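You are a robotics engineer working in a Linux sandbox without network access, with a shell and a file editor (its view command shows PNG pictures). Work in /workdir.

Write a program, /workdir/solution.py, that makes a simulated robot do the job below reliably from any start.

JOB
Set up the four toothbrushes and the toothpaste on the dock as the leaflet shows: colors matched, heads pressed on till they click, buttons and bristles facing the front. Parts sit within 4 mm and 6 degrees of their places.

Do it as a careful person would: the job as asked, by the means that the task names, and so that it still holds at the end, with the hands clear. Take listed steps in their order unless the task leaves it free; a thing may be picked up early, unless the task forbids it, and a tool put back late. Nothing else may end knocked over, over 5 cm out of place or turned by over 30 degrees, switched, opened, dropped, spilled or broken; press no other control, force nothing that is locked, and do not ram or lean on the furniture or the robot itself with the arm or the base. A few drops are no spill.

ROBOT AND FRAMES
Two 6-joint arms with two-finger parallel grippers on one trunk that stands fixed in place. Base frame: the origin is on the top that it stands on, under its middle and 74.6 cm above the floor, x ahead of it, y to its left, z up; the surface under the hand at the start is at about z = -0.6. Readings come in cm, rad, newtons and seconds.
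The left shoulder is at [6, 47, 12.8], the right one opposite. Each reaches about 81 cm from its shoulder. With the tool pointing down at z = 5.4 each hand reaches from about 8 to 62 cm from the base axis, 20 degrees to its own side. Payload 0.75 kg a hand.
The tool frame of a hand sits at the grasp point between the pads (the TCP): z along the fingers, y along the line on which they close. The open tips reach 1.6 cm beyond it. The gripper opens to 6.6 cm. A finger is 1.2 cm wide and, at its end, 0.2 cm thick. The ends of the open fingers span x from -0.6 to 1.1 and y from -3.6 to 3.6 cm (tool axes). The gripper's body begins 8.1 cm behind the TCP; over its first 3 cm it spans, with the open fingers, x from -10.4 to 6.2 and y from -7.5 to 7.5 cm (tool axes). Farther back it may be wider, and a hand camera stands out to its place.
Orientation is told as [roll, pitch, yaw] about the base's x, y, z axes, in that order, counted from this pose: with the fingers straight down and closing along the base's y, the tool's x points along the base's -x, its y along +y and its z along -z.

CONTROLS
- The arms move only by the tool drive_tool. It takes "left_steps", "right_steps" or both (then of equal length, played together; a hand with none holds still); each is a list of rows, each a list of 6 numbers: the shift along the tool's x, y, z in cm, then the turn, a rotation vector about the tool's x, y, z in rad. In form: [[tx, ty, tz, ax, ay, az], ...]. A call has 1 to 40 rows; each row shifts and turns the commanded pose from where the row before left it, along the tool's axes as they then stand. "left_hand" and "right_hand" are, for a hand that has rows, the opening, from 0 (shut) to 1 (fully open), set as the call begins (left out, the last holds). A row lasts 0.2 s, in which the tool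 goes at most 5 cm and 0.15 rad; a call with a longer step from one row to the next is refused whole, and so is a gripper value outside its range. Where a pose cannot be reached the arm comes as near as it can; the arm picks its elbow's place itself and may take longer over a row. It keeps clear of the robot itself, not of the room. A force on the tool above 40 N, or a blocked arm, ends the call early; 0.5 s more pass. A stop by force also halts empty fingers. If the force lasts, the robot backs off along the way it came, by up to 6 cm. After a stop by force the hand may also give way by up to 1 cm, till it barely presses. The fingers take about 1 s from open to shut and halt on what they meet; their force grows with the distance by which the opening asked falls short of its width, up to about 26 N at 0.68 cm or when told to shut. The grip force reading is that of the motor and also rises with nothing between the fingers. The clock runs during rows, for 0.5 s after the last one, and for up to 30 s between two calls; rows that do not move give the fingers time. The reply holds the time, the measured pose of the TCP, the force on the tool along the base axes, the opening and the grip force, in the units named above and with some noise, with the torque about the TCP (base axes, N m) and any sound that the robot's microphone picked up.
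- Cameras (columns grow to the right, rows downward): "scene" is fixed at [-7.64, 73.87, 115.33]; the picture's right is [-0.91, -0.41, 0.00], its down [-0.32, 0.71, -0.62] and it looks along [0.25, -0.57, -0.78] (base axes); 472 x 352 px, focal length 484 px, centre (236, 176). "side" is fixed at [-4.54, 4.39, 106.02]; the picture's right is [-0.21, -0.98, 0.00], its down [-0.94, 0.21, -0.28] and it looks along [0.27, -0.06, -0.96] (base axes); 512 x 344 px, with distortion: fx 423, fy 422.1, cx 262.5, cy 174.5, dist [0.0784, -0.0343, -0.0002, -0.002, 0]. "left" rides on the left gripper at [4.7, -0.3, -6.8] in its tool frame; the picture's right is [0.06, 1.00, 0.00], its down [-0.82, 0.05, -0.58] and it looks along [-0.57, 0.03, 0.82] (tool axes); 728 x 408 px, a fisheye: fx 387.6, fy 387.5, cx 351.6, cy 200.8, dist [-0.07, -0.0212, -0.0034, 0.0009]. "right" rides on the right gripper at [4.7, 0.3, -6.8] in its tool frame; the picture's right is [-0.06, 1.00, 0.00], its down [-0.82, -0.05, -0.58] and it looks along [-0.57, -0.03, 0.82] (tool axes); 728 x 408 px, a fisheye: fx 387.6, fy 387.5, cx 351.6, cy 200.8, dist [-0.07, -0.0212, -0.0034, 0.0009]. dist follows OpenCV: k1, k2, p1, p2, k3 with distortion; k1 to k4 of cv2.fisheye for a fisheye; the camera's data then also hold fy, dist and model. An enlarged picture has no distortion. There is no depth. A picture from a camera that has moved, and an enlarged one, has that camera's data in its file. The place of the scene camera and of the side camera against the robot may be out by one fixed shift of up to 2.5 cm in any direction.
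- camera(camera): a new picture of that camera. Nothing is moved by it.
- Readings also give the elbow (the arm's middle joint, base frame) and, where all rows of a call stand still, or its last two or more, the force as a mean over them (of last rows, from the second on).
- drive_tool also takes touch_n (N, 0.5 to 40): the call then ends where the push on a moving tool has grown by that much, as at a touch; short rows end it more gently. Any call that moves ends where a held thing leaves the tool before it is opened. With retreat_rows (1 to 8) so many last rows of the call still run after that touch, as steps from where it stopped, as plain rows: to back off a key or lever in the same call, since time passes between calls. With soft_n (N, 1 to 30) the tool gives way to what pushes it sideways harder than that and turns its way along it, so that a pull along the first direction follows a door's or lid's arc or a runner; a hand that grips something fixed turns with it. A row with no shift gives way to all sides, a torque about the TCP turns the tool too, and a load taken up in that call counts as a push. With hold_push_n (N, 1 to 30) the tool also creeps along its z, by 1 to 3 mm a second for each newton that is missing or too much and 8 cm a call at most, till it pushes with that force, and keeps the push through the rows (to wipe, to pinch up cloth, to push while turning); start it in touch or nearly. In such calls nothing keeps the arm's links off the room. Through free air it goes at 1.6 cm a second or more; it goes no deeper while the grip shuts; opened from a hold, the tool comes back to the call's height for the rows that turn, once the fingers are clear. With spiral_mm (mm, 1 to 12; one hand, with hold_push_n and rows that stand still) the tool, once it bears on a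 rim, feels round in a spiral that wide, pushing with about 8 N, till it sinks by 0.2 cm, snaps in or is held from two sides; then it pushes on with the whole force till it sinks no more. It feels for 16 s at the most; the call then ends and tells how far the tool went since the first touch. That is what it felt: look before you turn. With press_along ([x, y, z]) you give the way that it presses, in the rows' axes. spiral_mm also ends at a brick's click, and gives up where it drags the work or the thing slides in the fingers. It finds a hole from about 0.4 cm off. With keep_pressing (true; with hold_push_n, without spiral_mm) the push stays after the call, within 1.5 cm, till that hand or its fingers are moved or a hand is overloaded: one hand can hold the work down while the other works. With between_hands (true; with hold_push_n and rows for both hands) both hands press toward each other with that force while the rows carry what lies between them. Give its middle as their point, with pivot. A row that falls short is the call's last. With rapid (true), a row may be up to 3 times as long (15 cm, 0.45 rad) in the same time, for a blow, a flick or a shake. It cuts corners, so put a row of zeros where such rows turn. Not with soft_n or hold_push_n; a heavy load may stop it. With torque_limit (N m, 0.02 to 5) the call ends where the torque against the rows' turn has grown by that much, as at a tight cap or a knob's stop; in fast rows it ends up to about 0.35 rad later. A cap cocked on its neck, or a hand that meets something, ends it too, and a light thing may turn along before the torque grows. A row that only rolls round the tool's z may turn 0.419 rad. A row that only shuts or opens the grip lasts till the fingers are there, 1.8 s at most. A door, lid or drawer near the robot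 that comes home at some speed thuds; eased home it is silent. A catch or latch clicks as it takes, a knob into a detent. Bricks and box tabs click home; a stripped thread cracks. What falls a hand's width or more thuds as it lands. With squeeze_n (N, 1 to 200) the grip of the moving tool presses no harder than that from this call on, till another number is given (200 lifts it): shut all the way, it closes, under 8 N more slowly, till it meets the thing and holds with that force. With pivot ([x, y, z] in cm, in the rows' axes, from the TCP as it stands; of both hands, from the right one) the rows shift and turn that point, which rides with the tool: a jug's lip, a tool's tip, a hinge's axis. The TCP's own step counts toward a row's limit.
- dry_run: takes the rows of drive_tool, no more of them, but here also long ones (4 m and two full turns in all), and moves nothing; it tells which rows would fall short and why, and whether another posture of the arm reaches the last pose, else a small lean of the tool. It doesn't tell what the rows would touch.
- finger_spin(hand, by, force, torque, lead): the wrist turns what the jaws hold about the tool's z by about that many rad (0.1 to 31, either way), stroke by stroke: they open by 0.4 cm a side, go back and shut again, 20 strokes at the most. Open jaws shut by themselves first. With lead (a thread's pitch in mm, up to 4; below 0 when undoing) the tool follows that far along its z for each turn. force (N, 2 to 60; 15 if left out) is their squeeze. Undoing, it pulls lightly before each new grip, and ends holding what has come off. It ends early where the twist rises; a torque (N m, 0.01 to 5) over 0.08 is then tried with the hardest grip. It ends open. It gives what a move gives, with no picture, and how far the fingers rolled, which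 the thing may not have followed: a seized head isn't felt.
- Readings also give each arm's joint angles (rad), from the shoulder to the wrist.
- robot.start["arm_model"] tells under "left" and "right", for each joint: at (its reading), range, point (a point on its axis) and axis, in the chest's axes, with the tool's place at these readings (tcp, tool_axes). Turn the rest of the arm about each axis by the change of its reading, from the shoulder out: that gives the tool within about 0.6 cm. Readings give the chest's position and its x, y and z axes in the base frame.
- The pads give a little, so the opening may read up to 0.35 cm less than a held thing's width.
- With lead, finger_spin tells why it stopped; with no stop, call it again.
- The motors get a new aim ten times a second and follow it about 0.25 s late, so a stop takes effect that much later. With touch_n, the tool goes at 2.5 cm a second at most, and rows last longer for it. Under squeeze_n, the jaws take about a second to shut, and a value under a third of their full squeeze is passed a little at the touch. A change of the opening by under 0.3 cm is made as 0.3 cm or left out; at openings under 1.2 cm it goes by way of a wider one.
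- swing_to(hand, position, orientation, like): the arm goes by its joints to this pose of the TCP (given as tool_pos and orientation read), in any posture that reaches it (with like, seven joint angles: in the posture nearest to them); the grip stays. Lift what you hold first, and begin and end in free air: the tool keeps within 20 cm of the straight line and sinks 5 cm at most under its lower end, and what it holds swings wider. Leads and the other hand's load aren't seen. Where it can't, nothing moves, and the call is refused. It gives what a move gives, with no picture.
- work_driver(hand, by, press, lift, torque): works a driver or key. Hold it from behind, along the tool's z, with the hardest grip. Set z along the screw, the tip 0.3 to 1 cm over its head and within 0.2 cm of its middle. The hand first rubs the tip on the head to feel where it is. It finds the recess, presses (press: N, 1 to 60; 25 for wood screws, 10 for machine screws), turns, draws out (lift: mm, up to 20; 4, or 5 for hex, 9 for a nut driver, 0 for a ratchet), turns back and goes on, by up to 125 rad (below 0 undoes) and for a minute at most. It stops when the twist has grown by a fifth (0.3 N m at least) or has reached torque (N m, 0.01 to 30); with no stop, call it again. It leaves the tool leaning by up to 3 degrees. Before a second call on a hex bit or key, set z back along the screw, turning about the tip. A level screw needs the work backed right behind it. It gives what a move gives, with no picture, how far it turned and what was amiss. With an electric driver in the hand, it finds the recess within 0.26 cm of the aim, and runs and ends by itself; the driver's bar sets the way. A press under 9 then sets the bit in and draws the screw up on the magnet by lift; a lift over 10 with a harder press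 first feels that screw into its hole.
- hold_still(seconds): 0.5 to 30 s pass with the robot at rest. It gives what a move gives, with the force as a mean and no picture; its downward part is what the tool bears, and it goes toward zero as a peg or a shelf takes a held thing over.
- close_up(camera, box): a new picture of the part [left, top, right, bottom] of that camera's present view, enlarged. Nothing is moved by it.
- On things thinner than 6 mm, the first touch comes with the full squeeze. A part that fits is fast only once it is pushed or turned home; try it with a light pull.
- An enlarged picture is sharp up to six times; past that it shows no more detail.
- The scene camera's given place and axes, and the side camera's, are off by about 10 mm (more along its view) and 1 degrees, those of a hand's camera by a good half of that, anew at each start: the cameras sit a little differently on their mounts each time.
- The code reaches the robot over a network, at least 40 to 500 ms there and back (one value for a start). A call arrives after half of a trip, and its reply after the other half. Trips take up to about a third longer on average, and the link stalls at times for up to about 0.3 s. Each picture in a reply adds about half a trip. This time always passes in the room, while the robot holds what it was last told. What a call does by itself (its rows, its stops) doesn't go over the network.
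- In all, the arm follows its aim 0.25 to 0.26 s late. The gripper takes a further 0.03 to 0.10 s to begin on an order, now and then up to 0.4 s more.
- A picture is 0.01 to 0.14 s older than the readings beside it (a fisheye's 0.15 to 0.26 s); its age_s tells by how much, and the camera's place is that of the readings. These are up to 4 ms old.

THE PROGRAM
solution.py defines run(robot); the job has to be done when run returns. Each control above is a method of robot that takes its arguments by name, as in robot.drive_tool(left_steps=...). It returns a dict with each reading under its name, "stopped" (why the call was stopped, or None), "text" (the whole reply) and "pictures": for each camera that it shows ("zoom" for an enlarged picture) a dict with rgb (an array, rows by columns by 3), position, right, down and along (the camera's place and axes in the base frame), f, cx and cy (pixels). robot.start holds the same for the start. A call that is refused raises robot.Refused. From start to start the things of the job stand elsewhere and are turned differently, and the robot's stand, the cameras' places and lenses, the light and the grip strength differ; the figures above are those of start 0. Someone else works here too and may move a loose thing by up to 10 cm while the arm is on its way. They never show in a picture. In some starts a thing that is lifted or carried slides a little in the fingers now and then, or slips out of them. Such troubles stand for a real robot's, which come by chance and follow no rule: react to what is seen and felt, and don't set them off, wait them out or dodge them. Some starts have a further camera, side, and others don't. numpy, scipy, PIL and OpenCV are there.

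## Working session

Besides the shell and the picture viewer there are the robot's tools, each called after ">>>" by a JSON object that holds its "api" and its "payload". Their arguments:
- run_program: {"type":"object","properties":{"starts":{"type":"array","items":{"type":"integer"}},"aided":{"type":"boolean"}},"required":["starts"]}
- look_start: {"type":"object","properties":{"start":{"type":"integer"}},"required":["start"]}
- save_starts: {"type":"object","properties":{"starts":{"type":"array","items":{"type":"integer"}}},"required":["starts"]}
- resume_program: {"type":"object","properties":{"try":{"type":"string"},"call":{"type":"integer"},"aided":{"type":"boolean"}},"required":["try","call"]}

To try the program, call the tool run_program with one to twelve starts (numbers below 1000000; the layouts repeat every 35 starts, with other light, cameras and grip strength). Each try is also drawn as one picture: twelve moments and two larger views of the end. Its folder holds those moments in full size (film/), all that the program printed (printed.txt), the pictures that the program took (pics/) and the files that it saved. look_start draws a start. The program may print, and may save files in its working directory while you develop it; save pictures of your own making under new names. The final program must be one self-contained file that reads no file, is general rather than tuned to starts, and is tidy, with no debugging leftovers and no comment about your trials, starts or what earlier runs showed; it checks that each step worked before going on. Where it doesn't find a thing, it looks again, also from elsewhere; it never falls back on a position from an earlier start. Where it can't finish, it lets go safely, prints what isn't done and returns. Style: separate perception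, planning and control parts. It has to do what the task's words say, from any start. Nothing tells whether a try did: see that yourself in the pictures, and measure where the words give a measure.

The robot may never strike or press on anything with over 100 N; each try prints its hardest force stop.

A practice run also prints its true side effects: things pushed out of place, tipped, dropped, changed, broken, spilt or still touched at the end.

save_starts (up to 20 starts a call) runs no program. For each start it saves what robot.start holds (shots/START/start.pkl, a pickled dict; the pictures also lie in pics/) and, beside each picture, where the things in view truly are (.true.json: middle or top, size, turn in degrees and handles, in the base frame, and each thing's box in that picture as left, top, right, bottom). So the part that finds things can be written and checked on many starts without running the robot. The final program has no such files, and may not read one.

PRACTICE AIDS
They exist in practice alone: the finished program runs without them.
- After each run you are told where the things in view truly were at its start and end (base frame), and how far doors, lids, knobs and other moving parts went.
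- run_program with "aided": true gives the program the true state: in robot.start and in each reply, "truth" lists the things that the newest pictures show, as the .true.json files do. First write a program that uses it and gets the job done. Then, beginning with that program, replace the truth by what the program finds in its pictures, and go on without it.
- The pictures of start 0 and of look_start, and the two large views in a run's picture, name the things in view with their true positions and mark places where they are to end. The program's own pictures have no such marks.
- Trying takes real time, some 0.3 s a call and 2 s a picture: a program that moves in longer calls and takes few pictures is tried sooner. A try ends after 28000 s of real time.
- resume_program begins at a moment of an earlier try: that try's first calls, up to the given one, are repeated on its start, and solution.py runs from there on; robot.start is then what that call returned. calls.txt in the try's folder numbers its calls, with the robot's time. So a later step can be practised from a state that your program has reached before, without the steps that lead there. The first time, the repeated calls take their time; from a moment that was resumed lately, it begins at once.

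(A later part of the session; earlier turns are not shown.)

```bash
cd /workdir && ls && wc -l src/*.py && cat src/55*.py
```

```text
dev
pics
runs
shots
solution.py
src
start0
view
   132 src/00_geometry.py
    76 src/05_arm.py
   145 src/10_shapes.py
   220 src/15_models.py
   104 src/20_view.py
    92 src/30_fit.py
    79 src/35_search.py
   112 src/37_detect.py
    47 src/38_spin.py
    72 src/39_calibration.py
   126 src/50_paths.py
   157 src/55_grasps.py
   192 src/70_control.py
   313 src/80_job.py
   327 src/90_job.py
  2194 total
BACK_OFF = np.array([2.6, 0, -6.5])


class Handling:
    """How a kind of part is handled.

    A hold is (height on the part, pitch of the fingers toward its foot in degrees, cost), with the camera on the
    side of the foot or, if `flipped`, of the top.  The fingers come with `opening` and meet the part at about `width`.
    `rise` is how far the part slides onto its seat, and `gate` is the height of the narrowest place on that way.
    Past the gate it is brought to the heights `halts`, and let go at the last."""

    def __init__(self, holds, flipped, opening, width, rise, gate=None, halts=(0,), squeeze=200):
        heights, pitches, self.costs = np.array(holds + flipped, float).T
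        flips = np.pi * (np.arange(len(heights)) >= len(holds))
        self.grasps = shift(on_axis(heights)) @ turn(1, (90 + pitches) * DEG) @ turn(2, flips) @ shift(-PINCH)
        self.usual = (flips == 0) & (pitches > 10)
        self.opening, self.width, self.squeeze = opening, width, squeeze
        self.rise, self.gate, self.halts = rise, gate or rise, halts


HANDLING = {
    HANDLE: Handling([(6, 25, 0.8), (6, 40, 0.3), (6.2, 52, 0), (10.7, 65, 0.4), (10.7, 78, 0.4)],
                     [(6, 20, 2)], opening=5.2, width=2.8, rise=2.78),
    RING: Handling([(1.05, 30, 0.6), (1.1, 45, 0.2), (1.12, 60, 0), (1.1, 75, 0), (1, 90, 0)], [],
                   opening=4.2, width=2.5, rise=2.83, gate=0.61),
    HEAD: Handling([(2.5, 15, 0.4), (2.5, 30, 0.3), (3.4, 22, 0.6), (4.2, 22, 0.9), (3, 0, 2), (3.4, -20, 2),
                    (3.4, 45, 0.1), (3.4, 60, 0), (3.4, 75, 0), (1.8, 10, 3), (1.8, -20, 3), (4.8, 5, 3), (4.8, -20, 3)],
                   [(2.6, 20, 0.4), (3.4, 10, 0.3), (3.4, 28, 0.4), (4.2, 20, 0.4), (3.4, -15, 2),
                    (1.8, -15, 3), (4.8, -15, 3)],
                   opening=2.3, width=0.9, rise=2.13, halts=[1.6]),
    COVER: Handling([(2.6, 28, 0.9), (3.2, 45, 0.5), (4.2, 58, 0.2), (5.5, 70, 0), (6.5, 80, 0)], [(4.2, 10, 2)],
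                    opening=4.3, width=2.5, rise=7.6, halts=[2.7, 1.1], squeeze=14),
    PASTE: Handling([(6, 25, 0.8), (6, 40, 0.3), (7, 52, 0), (10.5, 65, 0.3), (11, 78, 0.3)], [(6, 10, 2)],
                    opening=5.8, width=3.5, rise=2.78)}


def efforts(space, tools, rise):
    """How awkward it is to reach the tool poses, to back off from them and to rise from them; inf if impossible."""
    poses = np.stack([tools @ shift(BACK_OFF), tools @ shift(BACK_OFF / 2), tools, up(rise) @ tools], -3)
    q = space.kinematics.angles(poses)
    usable = in_range(q).all(-1) & (np.abs(np.diff(q, axis=-2)).max((-1, -2), initial=0) < 0.9)
    result = np.full(usable.shape, np.inf)
    if usable.any():
        q = q[usable].reshape(-1, 6)
        free = space.clearances(q)[1] + 0.15
        free[:, :len(space.balls)] /= np.clip(0.37 - 0.12 * space.balls[:, 2], 0.2, 1)  # the fingertips need least room
        leeway, slack = free.min(1), np.minimum(q - JOINT_LOW, JOINT_HIGH - q).min(1)
        cost = np.where((leeway > 0.25) & (slack > 0.02), 0.5 / np.maximum(leeway, 0.25) ** 2 + 0.05 / slack, np.inf)
        result[usable] = cost.reshape(-1, 4).max(1)
    return result


def whim(part, shape):
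    """Random costs that grow with a part's setbacks, so that a failed way is not taken again and again."""
    return RANDOM.uniform(0, 0.05 + 0.5 * min(part.setbacks, 4), shape)


class Route:
    """The cheapest ways to bring a part to its goal: directly, or by standing it down to take it anew.

    `stations` are the poses where it may stand, the goal first; at each it may have any of the TURNS."""

    STOPOVER, DETOUR = 3.0, 10.0

    def __init__(self, shape, spaces, stations):
        self.handling, self.spaces = HANDLING[shape], spaces
        self.poses = stations[:, None] @ TURNS
        tools = self.poses[:, :, None] @ self.handling.grasps
        effort = np.stack([efforts(space, tools, self.handling.rise + 2.5) for space in spaces.values()], -1)
        count = len(TURNS)
        # By station, turn of the part, turn of the grasp on the part, hold and arm.
        effort = effort[:, (np.arange(count)[:, None] + np.arange(count)) % count] + self.handling.costs[:, None] / 2
        left_to_turn = np.abs(wrap(np.arange(count) * 2 * np.pi / count)) * (shape in FRONTS)
        self.from_station = np.full(self.poses.shape[:2], np.inf)
        self.from_station[0] = 1.5 * (left_to_turn > 0) + 0.8 * left_to_turn
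        for _ in range(3):
            self.from_hand = (effort + self.from_station[..., None, None, None]).min((0, 1))
            self.from_station[1:] = self.STOPOVER + (effort[1:] + self.from_hand).min((2, 3, 4))

    def grasps(self, pose, ground):
        """Tool poses for the part in a pose, resting at the given height, and the route's cost by each with each arm."""
        lies = tilt_of(pose) > 1
        roll = wrap(np.arctan2(pose[2, 1], pose[2, 0]) * len(TURNS)) / len(TURNS) * lies
        # The closing fingers line up a part that lies a little askew between them.
        skews = np.array([0, -10, 10, -20, 20] if lies else [0]) * DEG
        tools = pose @ turn(2, roll) @ TURNS[:, None] @ self.handling.grasps
        pinches = shift(apply(tools, PINCH[None])[..., 0, :])
        tools = pinches @ turn(2, skews[:, None, None]) @ inverse(pinches) @ tools
        tips = apply(tools, finger_hulls(0)[0])[..., 2].min(-1)
        tools[..., 2, 3] += np.maximum(ground + 0.1 - tips, 0)
        level = np.abs(tools[..., 2, 1]) < (0.06 if lies else 0.3)
        cost = np.full(level.shape + (len(self.spaces),), np.inf)
        cost[level] = np.stack([efforts(space, tools[level], 3.5) for space in self.spaces.values()], -1)
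        cost += np.minimum(self.from_hand, self.DETOUR) + self.handling.costs[:, None] / 2
        return tools, cost + 25 * skews[:, None, None, None] ** 2

    def pick(self, part, ground):
        """The cost, the arm and the tool pose of the best grasp."""
        tools, cost = self.grasps(part.pose, ground)
        best = cheapest(cost + whim(part, cost.shape))
        return cost[best], list(self.spaces)[best[3]], tools[best[:3]]

    def place(self, side, in_hand, stances, aside):
        """Whether the best place for the part that an arm holds is its goal, and the part's pose there.

        A part that cannot be stood up from this grasp is laid down in one of the `stances`, but handier."""
        space = self.spaces[side]
        cost = self.from_station + efforts(space, self.poses @ inverse(in_hand), self.handling.rise + 2.5)
        if aside:
            cost[0] = np.inf
        if cost.min() < self.DETOUR + self.STOPOVER:
            best = cheapest(cost)
            return best[0] == 0, self.poses[best]
        for stance in stances:
            poses = self.poses[1:, ::4] @ stance
            cost = efforts(space, up(0.2) @ poses @ inverse(in_hand), 2)
            usable = np.isfinite(cost)
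            if usable.any():
                cost[usable] += [min(self.grasps(pose, 0)[1].min(), 99) for pose in poses[usable]]
                return False, poses[cheapest(cost)]
        raise Setback('there is no place to put the load')


def plan_twist(spaces, part, angle):
    """The arm and tool pose with which to turn a standing part by an angle, and how much of it this grasp can do."""
    handling = HANDLING[part.shape]
    tools = part.pose @ TURNS[:, None] @ handling.grasps[handling.usual]
    effort = np.stack([efforts(space, tools, -0.9 * handling.halts[-1]) for space in spaces.values()], -1)
    effort += handling.costs[handling.usual, None]
    step = 2 * np.pi / len(TURNS)
    strokes = np.minimum(np.arange(1, abs(angle) // step + 2) * step, abs(angle))
    worst = np.maximum.accumulate([np.roll(effort, -index * int(np.sign(angle)), 0) for index in range(len(strokes) + 1)])
    rest = abs(angle) - strokes
    best = cheapest(worst[1:] + (1.5 * (rest > 0) + 2 * rest)[:, None, None, None] + whim(part, effort.shape))
    return list(spaces)[best[3]], tools[best[1:3]], np.sign(angle) * strokes[best[0]]


def centred(in_hand):
    """A part's pose in the hand once the closing fingers have brought its axis into their middle plane."""
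    in_hand = shift(-PINCH) @ in_hand
    axis = in_hand[:3, 2]
    in_hand = from_twist(np.r_[0, 0, 0, np.cross(axis, unit(axis * [1, 0, 1]))]) @ in_hand
    in_hand[1, 3] = 0
    return shift(PINCH) @ in_hand


def free_spots(scene, count):
    """Poses on the table, in front of the robot and apart from each other, that have the most room round them."""
    places = np.pad(grid((13, -30), (42, 31), 2), ((0, 0), (0, 1)))
    room = np.min([shape.distance(apply(inverse(pose), places + [0, 0, 0.5]), 9) for shape, pose in scene.solids()], 0)
    worth = np.where(room > 3.5, room - 0.15 * np.abs(places[:, 1]), -np.inf)
    spots = []
    while len(spots) < count and np.isfinite(worth).any():
        place = places[np.argmax(worth)]
        spots.append(shift(place))
        worth[norm(places - place) < 9] = -np.inf
    return spots
```

```bash
cd /workdir && cat src/50*.py && cat src/05*.py
```

```text
# ======================================================================================
# Planning
# ======================================================================================

class Space:
    """The room that one arm has among the solids, its hand and load being covered by the given balls."""

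    FAR = 3.0
    JOINT_REACH = np.array([45, 45, 35, 25, 25, 22])
    # Points of the hand (x, y, z), and how far the robot keeps each of them from the arm's foot.
    SHY = np.array([[0.2, 3.9, -3.4, 14.5], [0.2, -3.9, -3.4, 14.5], [-2, 0, 1.8, 12.7],
                    [-1.8, 2.3, -13.9, 18.6], [-1.8, -2.3, -13.9, 18.6]])

    def __init__(self, kinematics, solids, balls, floor):
        self.kinematics, self.balls, self.floor = kinematics, balls, floor
        self.solids = [(shape, inverse(pose)) for shape, pose in solids]

    def clearances(self, q):
        """Middles of the balls that cover the arm, and the free distance round each, for joint angles (n x 6)."""
        elbow, wrist, tool = self.kinematics.links(q)
        shoulder, elbow, wrist = self.kinematics.base[:3, 3], elbow[:, None, :3, 3], wrist[:, None, :3, 3]
        shares = np.array([[0], [0.18], [0.36], [0.54], [0.72]])
        links = np.hstack([elbow + shares[:-1] * (shoulder - elbow), elbow + shares[1:] * (wrist - elbow)])
        hand = apply(tool, self.balls[:, :3])
        middles, radii = np.hstack([hand, links]), np.r_[self.balls[:, 3], np.full(links.shape[1], 3.5)]
        free = np.hstack([hand[..., 2] - self.floor, links[..., 2]])
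        for shape, back in self.solids:
            free = np.minimum(free, shape.distance(middles @ back[:3, :3].T + back[:3, 3], self.FAR + 4))
        squares = (hand * hand).sum(2)[:, :, None] + (links * links).sum(2)[:, None] - 2 * hand @ links.swapaxes(1, 2)
        free[:, :hand.shape[1]] = np.minimum(free[:, :hand.shape[1]], np.sqrt(np.abs(squares.min(2))) - 3.5
                                             + 9 * (self.balls[:, 2] < -13))
        shy = apply(tool, self.SHY[:, :3])
        from_foot = np.hypot(norm((shy - shoulder)[..., :2]), np.maximum(shy[..., 2] - 4, 0)) - self.SHY[:, 3]
        return np.hstack([middles, shy]), np.minimum(np.hstack([free - radii, from_foot]), self.FAR)

    def room(self, q):
        """The least free distance for each row of joint angles; -1 where they are out of range."""
        result = np.full(len(q), -1.0)
        usable = in_range(q)
        if usable.any():
            result[usable] = self.clearances(q[usable])[1].min(1)
        return result

    def length(self, first, last):
        return norm((last - first) * self.JOINT_REACH)

    def waypoints(self, q, count):
        """Random postures near q that are lifted or drawn back from it."""
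        tool = self.kinematics.tool(q)
        size = RANDOM.uniform(2, 22, (count, 1))
        away = RANDOM.normal([0, 0, 1], 0.1 + count / 150, (count, 3)) - RANDOM.uniform(0, 0.9, (count, 1)) * tool[:3, 2]
        tucked = q + size / 22 * (np.r_[q[0], -0.5, 1.2, q[3:]] - q + RANDOM.normal(0, 0.2, (count, 6)))
        return np.vstack([self.kinematics.angles(shift(size * unit(away)) @ tool), tucked])

    def path(self, start, goal):
        """Joint angles, from start to goal, between which the arm can go straight and keep clear."""
        end_middles, end_free = self.clearances(np.array([start, goal]))

        def clear(q):
            middles, free = self.clearances(q)
            needed = end_free[:, None] - give + 0.06 * margin * (norm(middles - end_middles[:, None]) - 0.5)
            return (free >= np.minimum(needed.min(0), margin)).all(1)

        # Each round tries more waypoints, with less margin in the open and more give where the ends are cramped.
        for count, margin, give in ((8, 2.8, 0.1), (20, 2.4, 0.1), (40, 1.6, 0.1), (60, 0.9, 0.15), (60, 0.9, 0.9)):
            nodes = np.vstack([self.waypoints(q, count) for q in (start, goal, (start + goal) / 2)])
            nodes = nodes[in_range(nodes)]
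            nodes = np.vstack([start, goal, nodes[clear(nodes)]])
            lengths = self.length(nodes[:, None], nodes) + 6
            checked = np.zeros(lengths.shape, bool)
            for _ in range(8 * count):
                before = dijkstra(lengths, indices=1, return_predecessors=True)[1]
                if before[0] < 0:
                    break
                route = [0]
                while route[-1] != 1:
                    route.append(before[route[-1]])
                for a, b in zip(route, route[1:]):
                    if not checked[a, b] and not clear(np.linspace(nodes[a], nodes[b], int(lengths[a, b]))).all():
                        lengths[a, b] = lengths[b, a] = np.inf
                        break
                    checked[a, b] = True
                else:
                    return nodes[route]
        raise Setback('no clear path')


def in_range(q):
    """Whether the joints are within their ranges, with the wrist well ahead of the arm's own axis."""
    reach = UPPER_ARM[0] * np.cos(q[..., 1]) + UPPER_ARM[2] * np.sin(q[..., 1]) + FOREARM * np.sin(q[..., 1] + q[..., 2])
    return ((q > JOINT_LOW) & (q < JOINT_HIGH)).all(-1) & (reach > 7)


def vantages(space, targets, distances, elevations):
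    """Random postures with room round the arm, from which its camera looks roughly at one of the targets."""
    found, count = np.zeros((0, 6)), 1500
    for stretch in (1, 1, 1.2, 1.5):
        camera = (shift(RANDOM.choice(targets, count)) @ turn(2, RANDOM.uniform(-np.pi, np.pi, count))
                  @ turn(0, np.pi / 2 + RANDOM.uniform(*elevations, count) * DEG) @ turn(2, RANDOM.normal(0, 0.45, count))
                  @ shift(on_axis(-stretch * RANDOM.uniform(*distances, count)))
                  @ turn(0, RANDOM.normal(-0.12, 0.15, count)) @ turn(1, RANDOM.normal(0, 0.2, count)))
        q = space.kinematics.angles(camera @ inverse(space.kinematics.mount))
        found = np.vstack([found, q[space.room(q) > 2]])
        if len(found) > 150 / stretch ** 4:
            break
    return found


def stand_offs(space, q):
    """Random postures near q, with room round the arm, that keep a load nearly as upright."""
    count = 900
    moves = shift(RANDOM.normal([0, 0, 1], [10, 10, 3], (count, 3)) * RANDOM.uniform(0.3, 1.1, (count, 1)))
    q = space.kinematics.angles(moves @ space.kinematics.tool(q) @ turn(1, RANDOM.uniform(-0.15, 0.15, count)))
    return q[space.room(q) > 1.5]


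def sharpness(points, eye):
    """How well a camera makes out things at these points, from 0 to 1."""
    return np.minimum(1, 40 / norm(points - eye)) ** 3


def cheapest(costs):
    """The index of the least cost."""
    if not np.isfinite(costs).any():
        raise Setback('no posture serves')
    return np.unravel_index(np.argmin(costs), costs.shape)
# Joint angles are kept in the right arm's sense; MIRROR turns an arm's readings into that.
SIDES = ('left', 'right')
MIRROR = {'left': np.array([-1, 1, 1, -1, 1, -1]), 'right': np.ones(6)}
# The ranges leave out the stretched elbow and the straight wrist, where the tool cannot be steered.
JOINT_LOW = np.array([-2.0, -1.7, 0.45, -2.95, 0.22, -2.95])
JOINT_HIGH = np.array([2.0, 1.17, 2.95, 2.95, 2.15, 2.95])
UPPER_ARM, FOREARM, HAND_LENGTH = np.array([5.955, 0, 30.0]), 30.0, 19.97
FULL_OPENING = 6.6
PINCH = np.array([0.3, 0, 0.7])  # where the pads hold a thing, in the tool's frame
DOWN = turn(1, np.pi)


class Kinematics:
    """An arm's geometry, with its errors: joint offsets and twists of its base and of its camera's mount."""

    ERROR_SIZES = np.repeat([0.015, 0.05, 0.6, 0.01, 0.6, 0.008], 3)

    def __init__(self, shoulder, mount, errors=np.zeros(18)):
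        self.offsets = errors[:6]
        self.base = shift(shoulder) @ from_twist(errors[6:12])
        self.mount = mount @ from_twist(errors[12:])

    def links(self, q):
        """Poses of the elbow, the wrist and the tool for joint readings (... x 6)."""
        q = q + self.offsets
        elbow = self.base @ turn(2, q[..., 0]) @ turn(1, q[..., 1]) @ shift(UPPER_ARM)
        wrist = elbow @ turn(1, q[..., 2] - np.pi / 2) @ shift([FOREARM, 0, 0]) @ turn(0, q[..., 3])
        tool = wrist @ turn(1, q[..., 4]) @ turn(0, q[..., 5]) @ (turn(1, np.pi / 2) @ up(HAND_LENGTH))
        return elbow, wrist, tool

    def tool(self, q):
        return self.links(q)[2]

    def camera(self, q):
        return self.tool(q) @ self.mount

    def levers(self, q, point):
        """How a point that rides with the tool moves with each joint, in cm per rad."""
        places = apply(self.tool(q + np.vstack([np.eye(6), np.zeros(6)]) * 1e-4), point[None])[:, 0]
        return (places[:6] - places[6]) / 1e-4

    def angles(self, tool):
        """Joint readings for tool poses, with the wrist bent forward; nan if out of reach."""
        tool = inverse(self.base) @ tool
        wrist = tool[..., :3, 3] - HAND_LENGTH * tool[..., :3, 2]
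        upper, crook, span = norm(UPPER_ARM), np.arctan2(UPPER_ARM[0], UPPER_ARM[2]), norm(wrist)
        span = np.where((span > 5) & (span < upper + FOREARM), span, np.nan)
        q0 = np.arctan2(wrist[..., 1], wrist[..., 0])
        q1 = (np.arccos(wrist[..., 2] / span) - crook
              - np.arccos((upper ** 2 + span ** 2 - FOREARM ** 2) / (2 * upper * span)))
        q2 = np.arccos((span ** 2 - upper ** 2 - FOREARM ** 2) / (2 * upper * FOREARM)) + crook
        rest = turn(1, np.pi / 2 - q1 - q2) @ turn(2, -q0) @ tool @ turn(1, -np.pi / 2)
        return np.stack([q0, q1, q2, np.arctan2(rest[..., 1, 0], -rest[..., 2, 0]),
                         np.arccos(np.clip(rest[..., 0, 0], -1, 1)),
                         np.arctan2(rest[..., 0, 1], rest[..., 0, 2])], -1) - self.offsets


def hand_balls(opening, closing=None):
    """Balls (x, y, z, r) in the tool's frame that cover the hand, and its fingertips' way to a smaller opening."""
    finger = np.array([[0, 0.12, 1.42, 0.2], [0.6, 0.12, 1.42, 0.2], [-0.15, 0.3, 0.9, 0.35], [0.65, 0.3, 0.9, 0.35],
                       [-0.35, 0.5, 0.1, 0.5], [0.7, 0.5, 0.1, 0.5], [-0.6, 0.85, -1, 0.75], [0.8, 0.85, -1, 0.75],
                       [-1, 1.3, -2.5, 1.05], [1, 1.3, -2.5, 1.05], [-1.6, 1.65, -4.5, 1.3], [1.9, 1.65, -4.5, 1.3],
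                       [-0.9, 1.7, -6.7, 1.4], [1.1, 1.7, -6.7, 1.4]])
    half = np.vstack([finger + [0, opening / 2, 0, 0], finger[:4] + [0, (closing or opening) / 2, 0, 0],
                      [[-0.6, 6.3, -8.9, 1.7], [0.9, 6.3, -8.9, 1.7], [0.1, 3.4, -9, 2.2], [-9.5, 1, -10.9, 2.2]]])
    middle = [[5.1, 0, -8.2, 1.3], [3.2, 0, -8.5, 1], [-3.2, 0, -10, 2.2], [-6.3, 0, -11.3, 3], [-0.4, 0, -11.3, 3.6],
              [0, 0, -15.5, 3.7], [0, 0, -20, 4]]
    return np.vstack([half, half * [1, -1, 1, 1], middle])


def finger_hulls(opening):
    """Corners of the convex pieces of both fingers, in the tool's frame."""
    slices = [(1.65, -0.25, 0.85, 0, 0.25), (-3.2, -2.3, 2.2, 0.4, 2.5), (-4.6, -2.9, 3.2, 0.5, 2.7),
              (-7.5, -2, 2.3, 0.3, 2.7)]
    return [np.array([[x, side * (y + opening / 2), z] for z, *span in pair for x in span[:2] for y in span[2:]])
            for pair in zip(slices, slices[1:]) for side in (1, -1)]
```

```bash
cd /workdir && cat src/90*.py
```

```text
# ======================================================================================
# The job
# ======================================================================================

class Job(Cell):
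    """Takes, places, turns and presses the parts."""

    SQUARE = 2 * DEG

    def spaces_for(self, part):
        handling = HANDLING[part.shape]
        return {side: self.space(arm, hand_balls(handling.opening, handling.width), [part])
                for side, arm in self.arms.items()}

    def route(self, part, stopovers=4):
        return Route(part.shape, self.spaces_for(part), np.array([part.goal] + free_spots(self.scene, stopovers)))

    def take(self, arm, part, tool):
        """Close the fingers on a part, after a last look from close by."""
        handling, planned, middle = HANDLING[part.shape], part.pose, part.middle
        if abs(arm.width - handling.opening) > 0.3:
            arm.grip(handling.opening)
        self.travel(arm, arm.true.angles(tool @ shift(BACK_OFF)))
        if not self.refit(arm.look(around(part.corners, 0.5)), part, 0.25) or norm(part.middle - middle) > 0.8:
            raise Setback(f'the {part.name} has moved')
        tool = part.pose @ inverse(planned) @ tool
        try:
            self.close_in(arm, tool)
            arm.grip(0, squeeze_n=handling.squeeze)
            LOG('  shut', arm.width, arm.reply[arm.side + '_grasp_force'])
            if abs(arm.width - handling.width) > 0.6:
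                raise Setback(f'the fingers missed the {part.name}')
        except Setback:
            arm.grip(handling.opening)
            arm.slide(tool @ shift(BACK_OFF))
            raise
        arm.load, arm.in_hand = part, centred(inverse(arm.tool) @ part.pose)
        arm.stance, arm.hitches = part.shape.stance(part.pose), 0
        part.held, part.pose = True, None

    def close_in(self, arm, tool):
        """Bring the open fingers round a part, without leaning on whatever they may meet."""
        def miss():
            return apply(tool - arm.tool, PINCH[None])[0]

        arm.slide(tool, pace=0.4)
        if norm(miss()) > 0.9:
            raise Setback('something is in the way of the fingers')
        if norm(miss()) > 0.18:
            arm.come_again(tool[:3, :3] @ BACK_OFF / 2, np.clip(miss(), -0.3, 0.3))
        if norm(miss()) > 0.35:
            arm.slide(up(0.05) @ arm.tool)
        LOG('  at', to_twist(inverse(tool) @ arm.tool))

    def check_hold(self, arm, points=np.zeros((0, 3))):
        """See how the load sits in the fingers; return the view, which also shows the points."""
        part = arm.load
        for margin in (0.5, 3):
            if arm.width < 0.3:
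                raise Setback(f'the {part.name} has slipped out')
            view = arm.look(np.vstack([around(apply(arm.load_pose, part.shape.corners), margin), points]))
            fit = fit_in_hand(view, part.shape, arm.tool, arm.in_hand, self.scene.screens())
            LOG('  hold', fit.score, fit.shown, arm.width, to_twist(inverse(arm.tool @ shift(PINCH)) @ fit.pose @ inverse(arm.in_hand) @ shift(PINCH)), DEV.compare(part, fit.pose))
            SHOW('hold', view, (part.shape, fit.pose))
            if fit.score > (0.5 if margin < 1 else 0.4) and fit.shown > 0.1:
                arm.in_hand = inverse(arm.tool) @ fit.pose
                return view
        raise Setback(f'the {part.name} does not sit well in the fingers')

    def check_seat(self, arm, slack):
        """See the load and as much as shows of its seat in one picture, so that the arm's errors drop out."""
        part = arm.load
        return self.fit_seat(self.check_hold(arm, around(part.mouth, 5 if part.support.shape is DOCK else 0.6)), part, slack)

    def release(self, arm, pose):
        """Let go of the load, which should come to rest in the given pose; back off and see whether it did."""
        part = arm.load
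        arm.load, part.held, part.pose = None, False, pose
        arm.grip(HANDLING[part.shape].opening)
        arm.slide(arm.tool @ shift(BACK_OFF))
        if part.shape is COVER and part.sits(2):
            self.look_on_seat(part)
            return
        view = arm.look(around(part.corners, 2))
        if part.support.shape is HANDLE and part.sits(2):
            self.refit(view, part.support, 0.15)
        if not self.refit(view, part, 0.2) and part.pose is not None:
            self.examine(part)

    def pick(self, part):
        self.examine(part)
        if part.shape in FRONTS and not part.front_known:
            self.find_front(part)
        if part.shape is COVER and tilt_of(part.pose) > 1:
            self.find_open_end(part)
        if self.scene.missing():
            raise Setback(f'something near the {part.name} has moved')
        plan = None
        for stopovers in (0, 4):
            route = self.route(part, stopovers)
            with suppress(Setback):
                plan = route.pick(part, self.scene.ground(part.middle[None])[0, 2])
                if plan[0] < 6.5:
                    break
        if plan is None:
            raise Setback(f'the {part.name} cannot be taken where it is')
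        arm, tool = self.arms[plan[1]], plan[2]
        LOG('PICK', part.name, *plan[:2], len(route.poses), 'pitch', np.arcsin(-tool[2, 2]) / DEG, tool[:3, 3], arm.true.angles(tool))
        self.take(arm, part, tool)
        part.clicked = False
        on_brush = arm.load_pose[2, 3] > HANDLE_SHOULDER
        arm.slide(up(HANDLING[part.shape].rise + 1.5 if on_brush else 3.5) @ arm.tool, pace=0.3)
        self.check_hold(arm)
        return arm, route

    def put(self, arm, route, aside=False):
        """Bring the load to its seat, or else to the best spot on the table."""
        as_it_is = arm.load.shape.stance(arm.load_pose)
        at_goal, target = route.place(arm.side, arm.in_hand, [arm.stance, *(shift(on_axis([0, 1.5, 4])) @ as_it_is)], aside)
        LOG('PUT', arm.load.name, at_goal, yaw_of(inverse(arm.load.goal) @ target) / DEG, 'hold', (inverse(arm.in_hand) @ shift(PINCH))[2, 3], 'flipped' * int(arm.in_hand[0, 2] > 0), np.arcsin(-arm.in_hand[2, 2]) / DEG, arm.true.angles(target @ inverse(arm.in_hand)))
        if at_goal:
            target = self.seat(arm, turn(2, yaw_of(target)))
        else:
            self.travel(arm, arm.true.angles(up(2) @ target @ inverse(arm.in_hand)))
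            with suppress(Setback):
                self.check_hold(arm)
            arm.slide(up(0.6) @ target @ inverse(arm.in_hand), pace=0.15)
            arm.glide(UPWARD * (target - arm.load_pose)[2, 3])
        self.release(arm, target)

    def seat(self, arm, attitude):
        """Lower the load onto its seat; return its pose there."""
        part, handling = arm.load, HANDLING[arm.load.shape]
        hover, gate = handling.rise + 2, handling.gate

        def tool_for(height):
            return shift(part.over_seat(height)) @ attitude @ inverse(arm.in_hand)

        self.sight(part.support, part.mouth, near=arm.true.angles(tool_for(hover)))
        if not self.check_seat(arm, 0.25):
            self.examine(part.support)
        self.travel(arm, arm.true.angles(tool_for(hover)))
        self.check_hold(arm)
        safe_height = arm.tool[2, 3]
        try:
            # The camera is least sure of distances, so further tries are spread along its line of sight.
            ahead = unit((arm.load_pose - arm.true.camera(arm.q))[:3, 3] * LEVEL)
            for distance in (0, 0.12, -0.12, 0.24, -0.24):
                if tilt_of(arm.load_pose) > 8 * DEG:
                    raise Setback(f'the {part.name} has swung in the fingers')
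                arm.slide(tool_for(gate + 2), tool_for(gate + 0.5), pace=0.2)
                self.line_up(arm, gate + 0.5, ahead * distance + RANDOM.normal(0, 0.07, 3) * LEVEL * (part.setbacks > 0))
                if self.lower(arm, gate - 0.42) < 0.22:
                    break
            else:
                raise Setback(f'the {part.name} does not go on')
            for height in handling.halts:
                if self.lower(arm, height + 0.05) > 0.4:
                    raise Setback(f'the {part.name} did not go home')
                if part.shape is COVER:
                    self.line_up(arm, height)
        except Setback:
            rise = max(safe_height - arm.tool[2, 3], part.over_seat(hover)[2] - arm.load_pose[2, 3])
            arm.slide(up(rise) @ arm.tool, pace=0.3)
            raise
        return shift(part.over_seat(handling.halts[-1])) @ attitude

    def line_up(self, arm, height, aside=0):
        """Come down to a height over the seat again and again, till the load's foot is seen right there."""
        for allowed in (0.05, 0.06, 0.08, 0.12, np.inf):
            self.check_seat(arm, 0.1)
            miss = arm.load.over_seat(height) + aside - arm.load_pose[:3, 3]
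            LOG('  over', miss, aside)
            if norm(miss) > 1:
                raise Setback(f'the {arm.load.name} has slid in the fingers')
            if norm(miss * [1, 1, 0.12]) < allowed:
                return
            arm.come_again(2.6 * UPWARD, miss)

    def lower(self, arm, height):
        """Go on straight down till the load is at a height over its seat; return by how much it fell short."""
        floor = arm.load.goal[2, 3] + height
        arm.glide(UPWARD * min(floor - arm.load_pose[2, 3], 0))
        self.check_hold(arm)
        LOG('  down', height, (arm.load_pose - arm.load.goal)[:3, 3], 'tilt %.1f' % (tilt_of(arm.load_pose) / DEG), arm.reply[arm.side + '_force'])
        return arm.load_pose[2, 3] - floor

    def twist(self, part):
        """Turn a part on its seat toward the front; a head that is square with its handle is pressed on."""
        angle = -yaw_of(part.offset) if part.front_known or abs(yaw_of(part.offset)) > 0.5 else 1.0
        ready = part.shape is HEAD and abs(angle) < 2 * self.SQUARE + 0.3 * DEG * part.tries
        # A head rubs on its shaft, so it is eased up; if it is wedged there, a push keeps the handle from turning.
        rise = 0 if part.shape is HANDLE or ready else 0.12 if part.offset[2, 3] > 1.2 else -0.3
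        side, tool, stroke = plan_twist(self.spaces_for(part), part, angle)
        arm = self.arms[side]
        LOG('TWIST', part.name, side, angle / DEG, stroke / DEG, 'rise', rise, 'z', part.offset[2, 3], 'pitch', np.arcsin(-tool[2, 2]) / DEG, arm.true.angles(tool))
        self.take(arm, part, tool)
        pose = shift(arm.load_pose[:3, 3]) @ turn(2, yaw_of(arm.load_pose))
        arc = up(rise) @ pose @ turn(2, np.linspace(0, stroke, 2 + int(abs(stroke) / 0.15))) @ inverse(arm.in_hand)
        try:
            arm.slide(*arc, pace=0.6)
            LOG('  turned', to_twist(inverse(pose @ turn(2, stroke)) @ arm.load_pose))
            if ready:
                self.press(arm, arc[-1])
        finally:
            pose[2, 3] = part.goal[2, 3] if part.clicked else arm.load_pose[2, 3]
            self.release(arm, pose @ turn(2, yaw_of(inverse(pose) @ arm.load_pose)))

    def press(self, arm, tool):
        """Press the held head down harder and harder, till it clicks."""
        for force in (6, 12, 16, 20, 23, 26, 29, 32, 35):
            arm.bear_down(up(arm.tool[2, 3] - tool[2, 3]) @ tool, force)
            LOG('  press', force, to_twist(shift(-tool[:3, 3]) @ arm.tool @ inverse(tool) @ shift(tool[:3, 3])), arm.reply[arm.side + '_force'], arm.width, arm.reply.get('heard'))
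            if arm.load.clicked or arm.tool[2, 3] < tool[2, 3] - 2:
                break
        arm.bear_down(arm.tool, 0)

    def advance(self, part):
        """Do the next thing that a part needs."""
        holder = self.holder
        if holder and holder.width < 0.3:
            holder.load.lose(holder.tool[:3, 3])
            holder.load = None
        elif self.scene.uncertain():
            self.search()
        elif holder:
            holder.hitches += 1
            self.put(holder, self.route(holder.load), aside=holder.hitches > 2)
        elif not part.sits(1.8 * (part.shape is HEAD)):
            self.put(*self.pick(part))
        elif part.shape is HANDLE:
            self.square_handle(part)
        elif part.shape is HEAD:
            self.fasten_head(part)
        else:
            part.done = True

    def is_square(self, handle, leeway=1.0):
        return handle.sits() and handle.front_known and abs(yaw_of(handle.offset)) < leeway * self.SQUARE

    def square_handle(self, handle):
        self.find_front(handle)
        handle.done = self.is_square(handle, 1 + handle.tries / 20)
        if not handle.done:
            self.twist(handle)

    def fasten_head(self, head):
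        handle = head.support
        self.find_front(handle)
        self.find_front(head)
        LOG('  skew', yaw_of(head.offset) / DEG, 'handle', yaw_of(handle.offset) / DEG, head.front_known, handle.front_known, 'z', head.offset[2, 3])
        if head.clicked or (head.tries > 10 and head.sits() and abs(yaw_of(head.offset)) < 0.1):
            # The two now turn as one, so they share what angle is left between them.
            skew = np.clip(yaw_of(head.offset), -0.2, 0.2) * head.front_known
            handle.seat = shift(handle.seat[:3, 3]) @ turn(2, -0.4 * skew)
            head.done, handle.done = True, self.is_square(handle)
        else:
            self.twist(head if handle.front_known else handle)

    def do_step(self, parts):
        """Seat the parts of one of the leaflet's steps, the one with the longest way first."""
        places = [part.middle for part in parts if part.pose is not None]
        queue = [part for part in parts if not part.done]
        if not self.scene.missing():
            queue.sort(key=lambda part: -norm(part.goal[:3, 3] - np.mean(places, 0)))
        while queue:
            part = queue[0]
            part.tries += 1
            if part.tries > 40:
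                raise Stuck(f'the {part.name} could not be seated')
            try:
                self.advance(part)
            except Setback as setback:
                print(f'Trying anew: {setback}')
                LOG('SETBACK', setback)
                part.setbacks += 1
                if not part.held:
                    queue.append(queue.pop(0))
            if part.done:
                LOG('DONE', part.name, to_twist(part.offset), DEV.save(self, part.name))
                queue.remove(part)

    def inspect(self):
        """Look over the finished work; what does not pass has to be done again."""
        handles, _, _, covers, pastes = self.scene.steps
        for parts, look in ((handles, self.find_front), (covers, self.look_on_seat), (pastes, self.examine)):
            for part in parts:
                if not self.scene.missing():
                    with suppress(Setback):
                        look(part)
                    part.done = self.is_square(part, 1.6) if part.shape is HANDLE else part.sits()
                    LOG('INSPECT', part.name, part.done, part.sits(9) and to_twist(part.offset))

    def open_steps(self):
        return [parts for parts in self.scene.steps if not all(part.done for part in parts)]

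    def do_all(self):
        """Take the leaflet's steps in their order, till the work passes inspection."""
        for _ in range(4):
            while self.open_steps():
                self.do_step(self.open_steps()[0])
            self.inspect()
            if not self.open_steps():
                return

    def withdraw(self):
        """Set down what is still held, and take both hands away."""
        for _ in range(3):
            with suppress(Setback):
                if self.holder:
                    self.put(self.holder, self.route(self.holder.load), aside=True)
                for arm in self.arms.values():
                    self.park(arm)


def run(robot):
    job = Job(robot)
    try:
        job.wake()
        job.search(job.calibrate())
        job.do_all()
    except (Setback, Stuck) as trouble:
        print(f'Giving up: {trouble}')
    finally:
        job.withdraw()
    left = [part.name for part in job.scene.parts if not part.done]
    print('Not done: ' + ', '.join(left) if left else 'All parts are in their places.')
```

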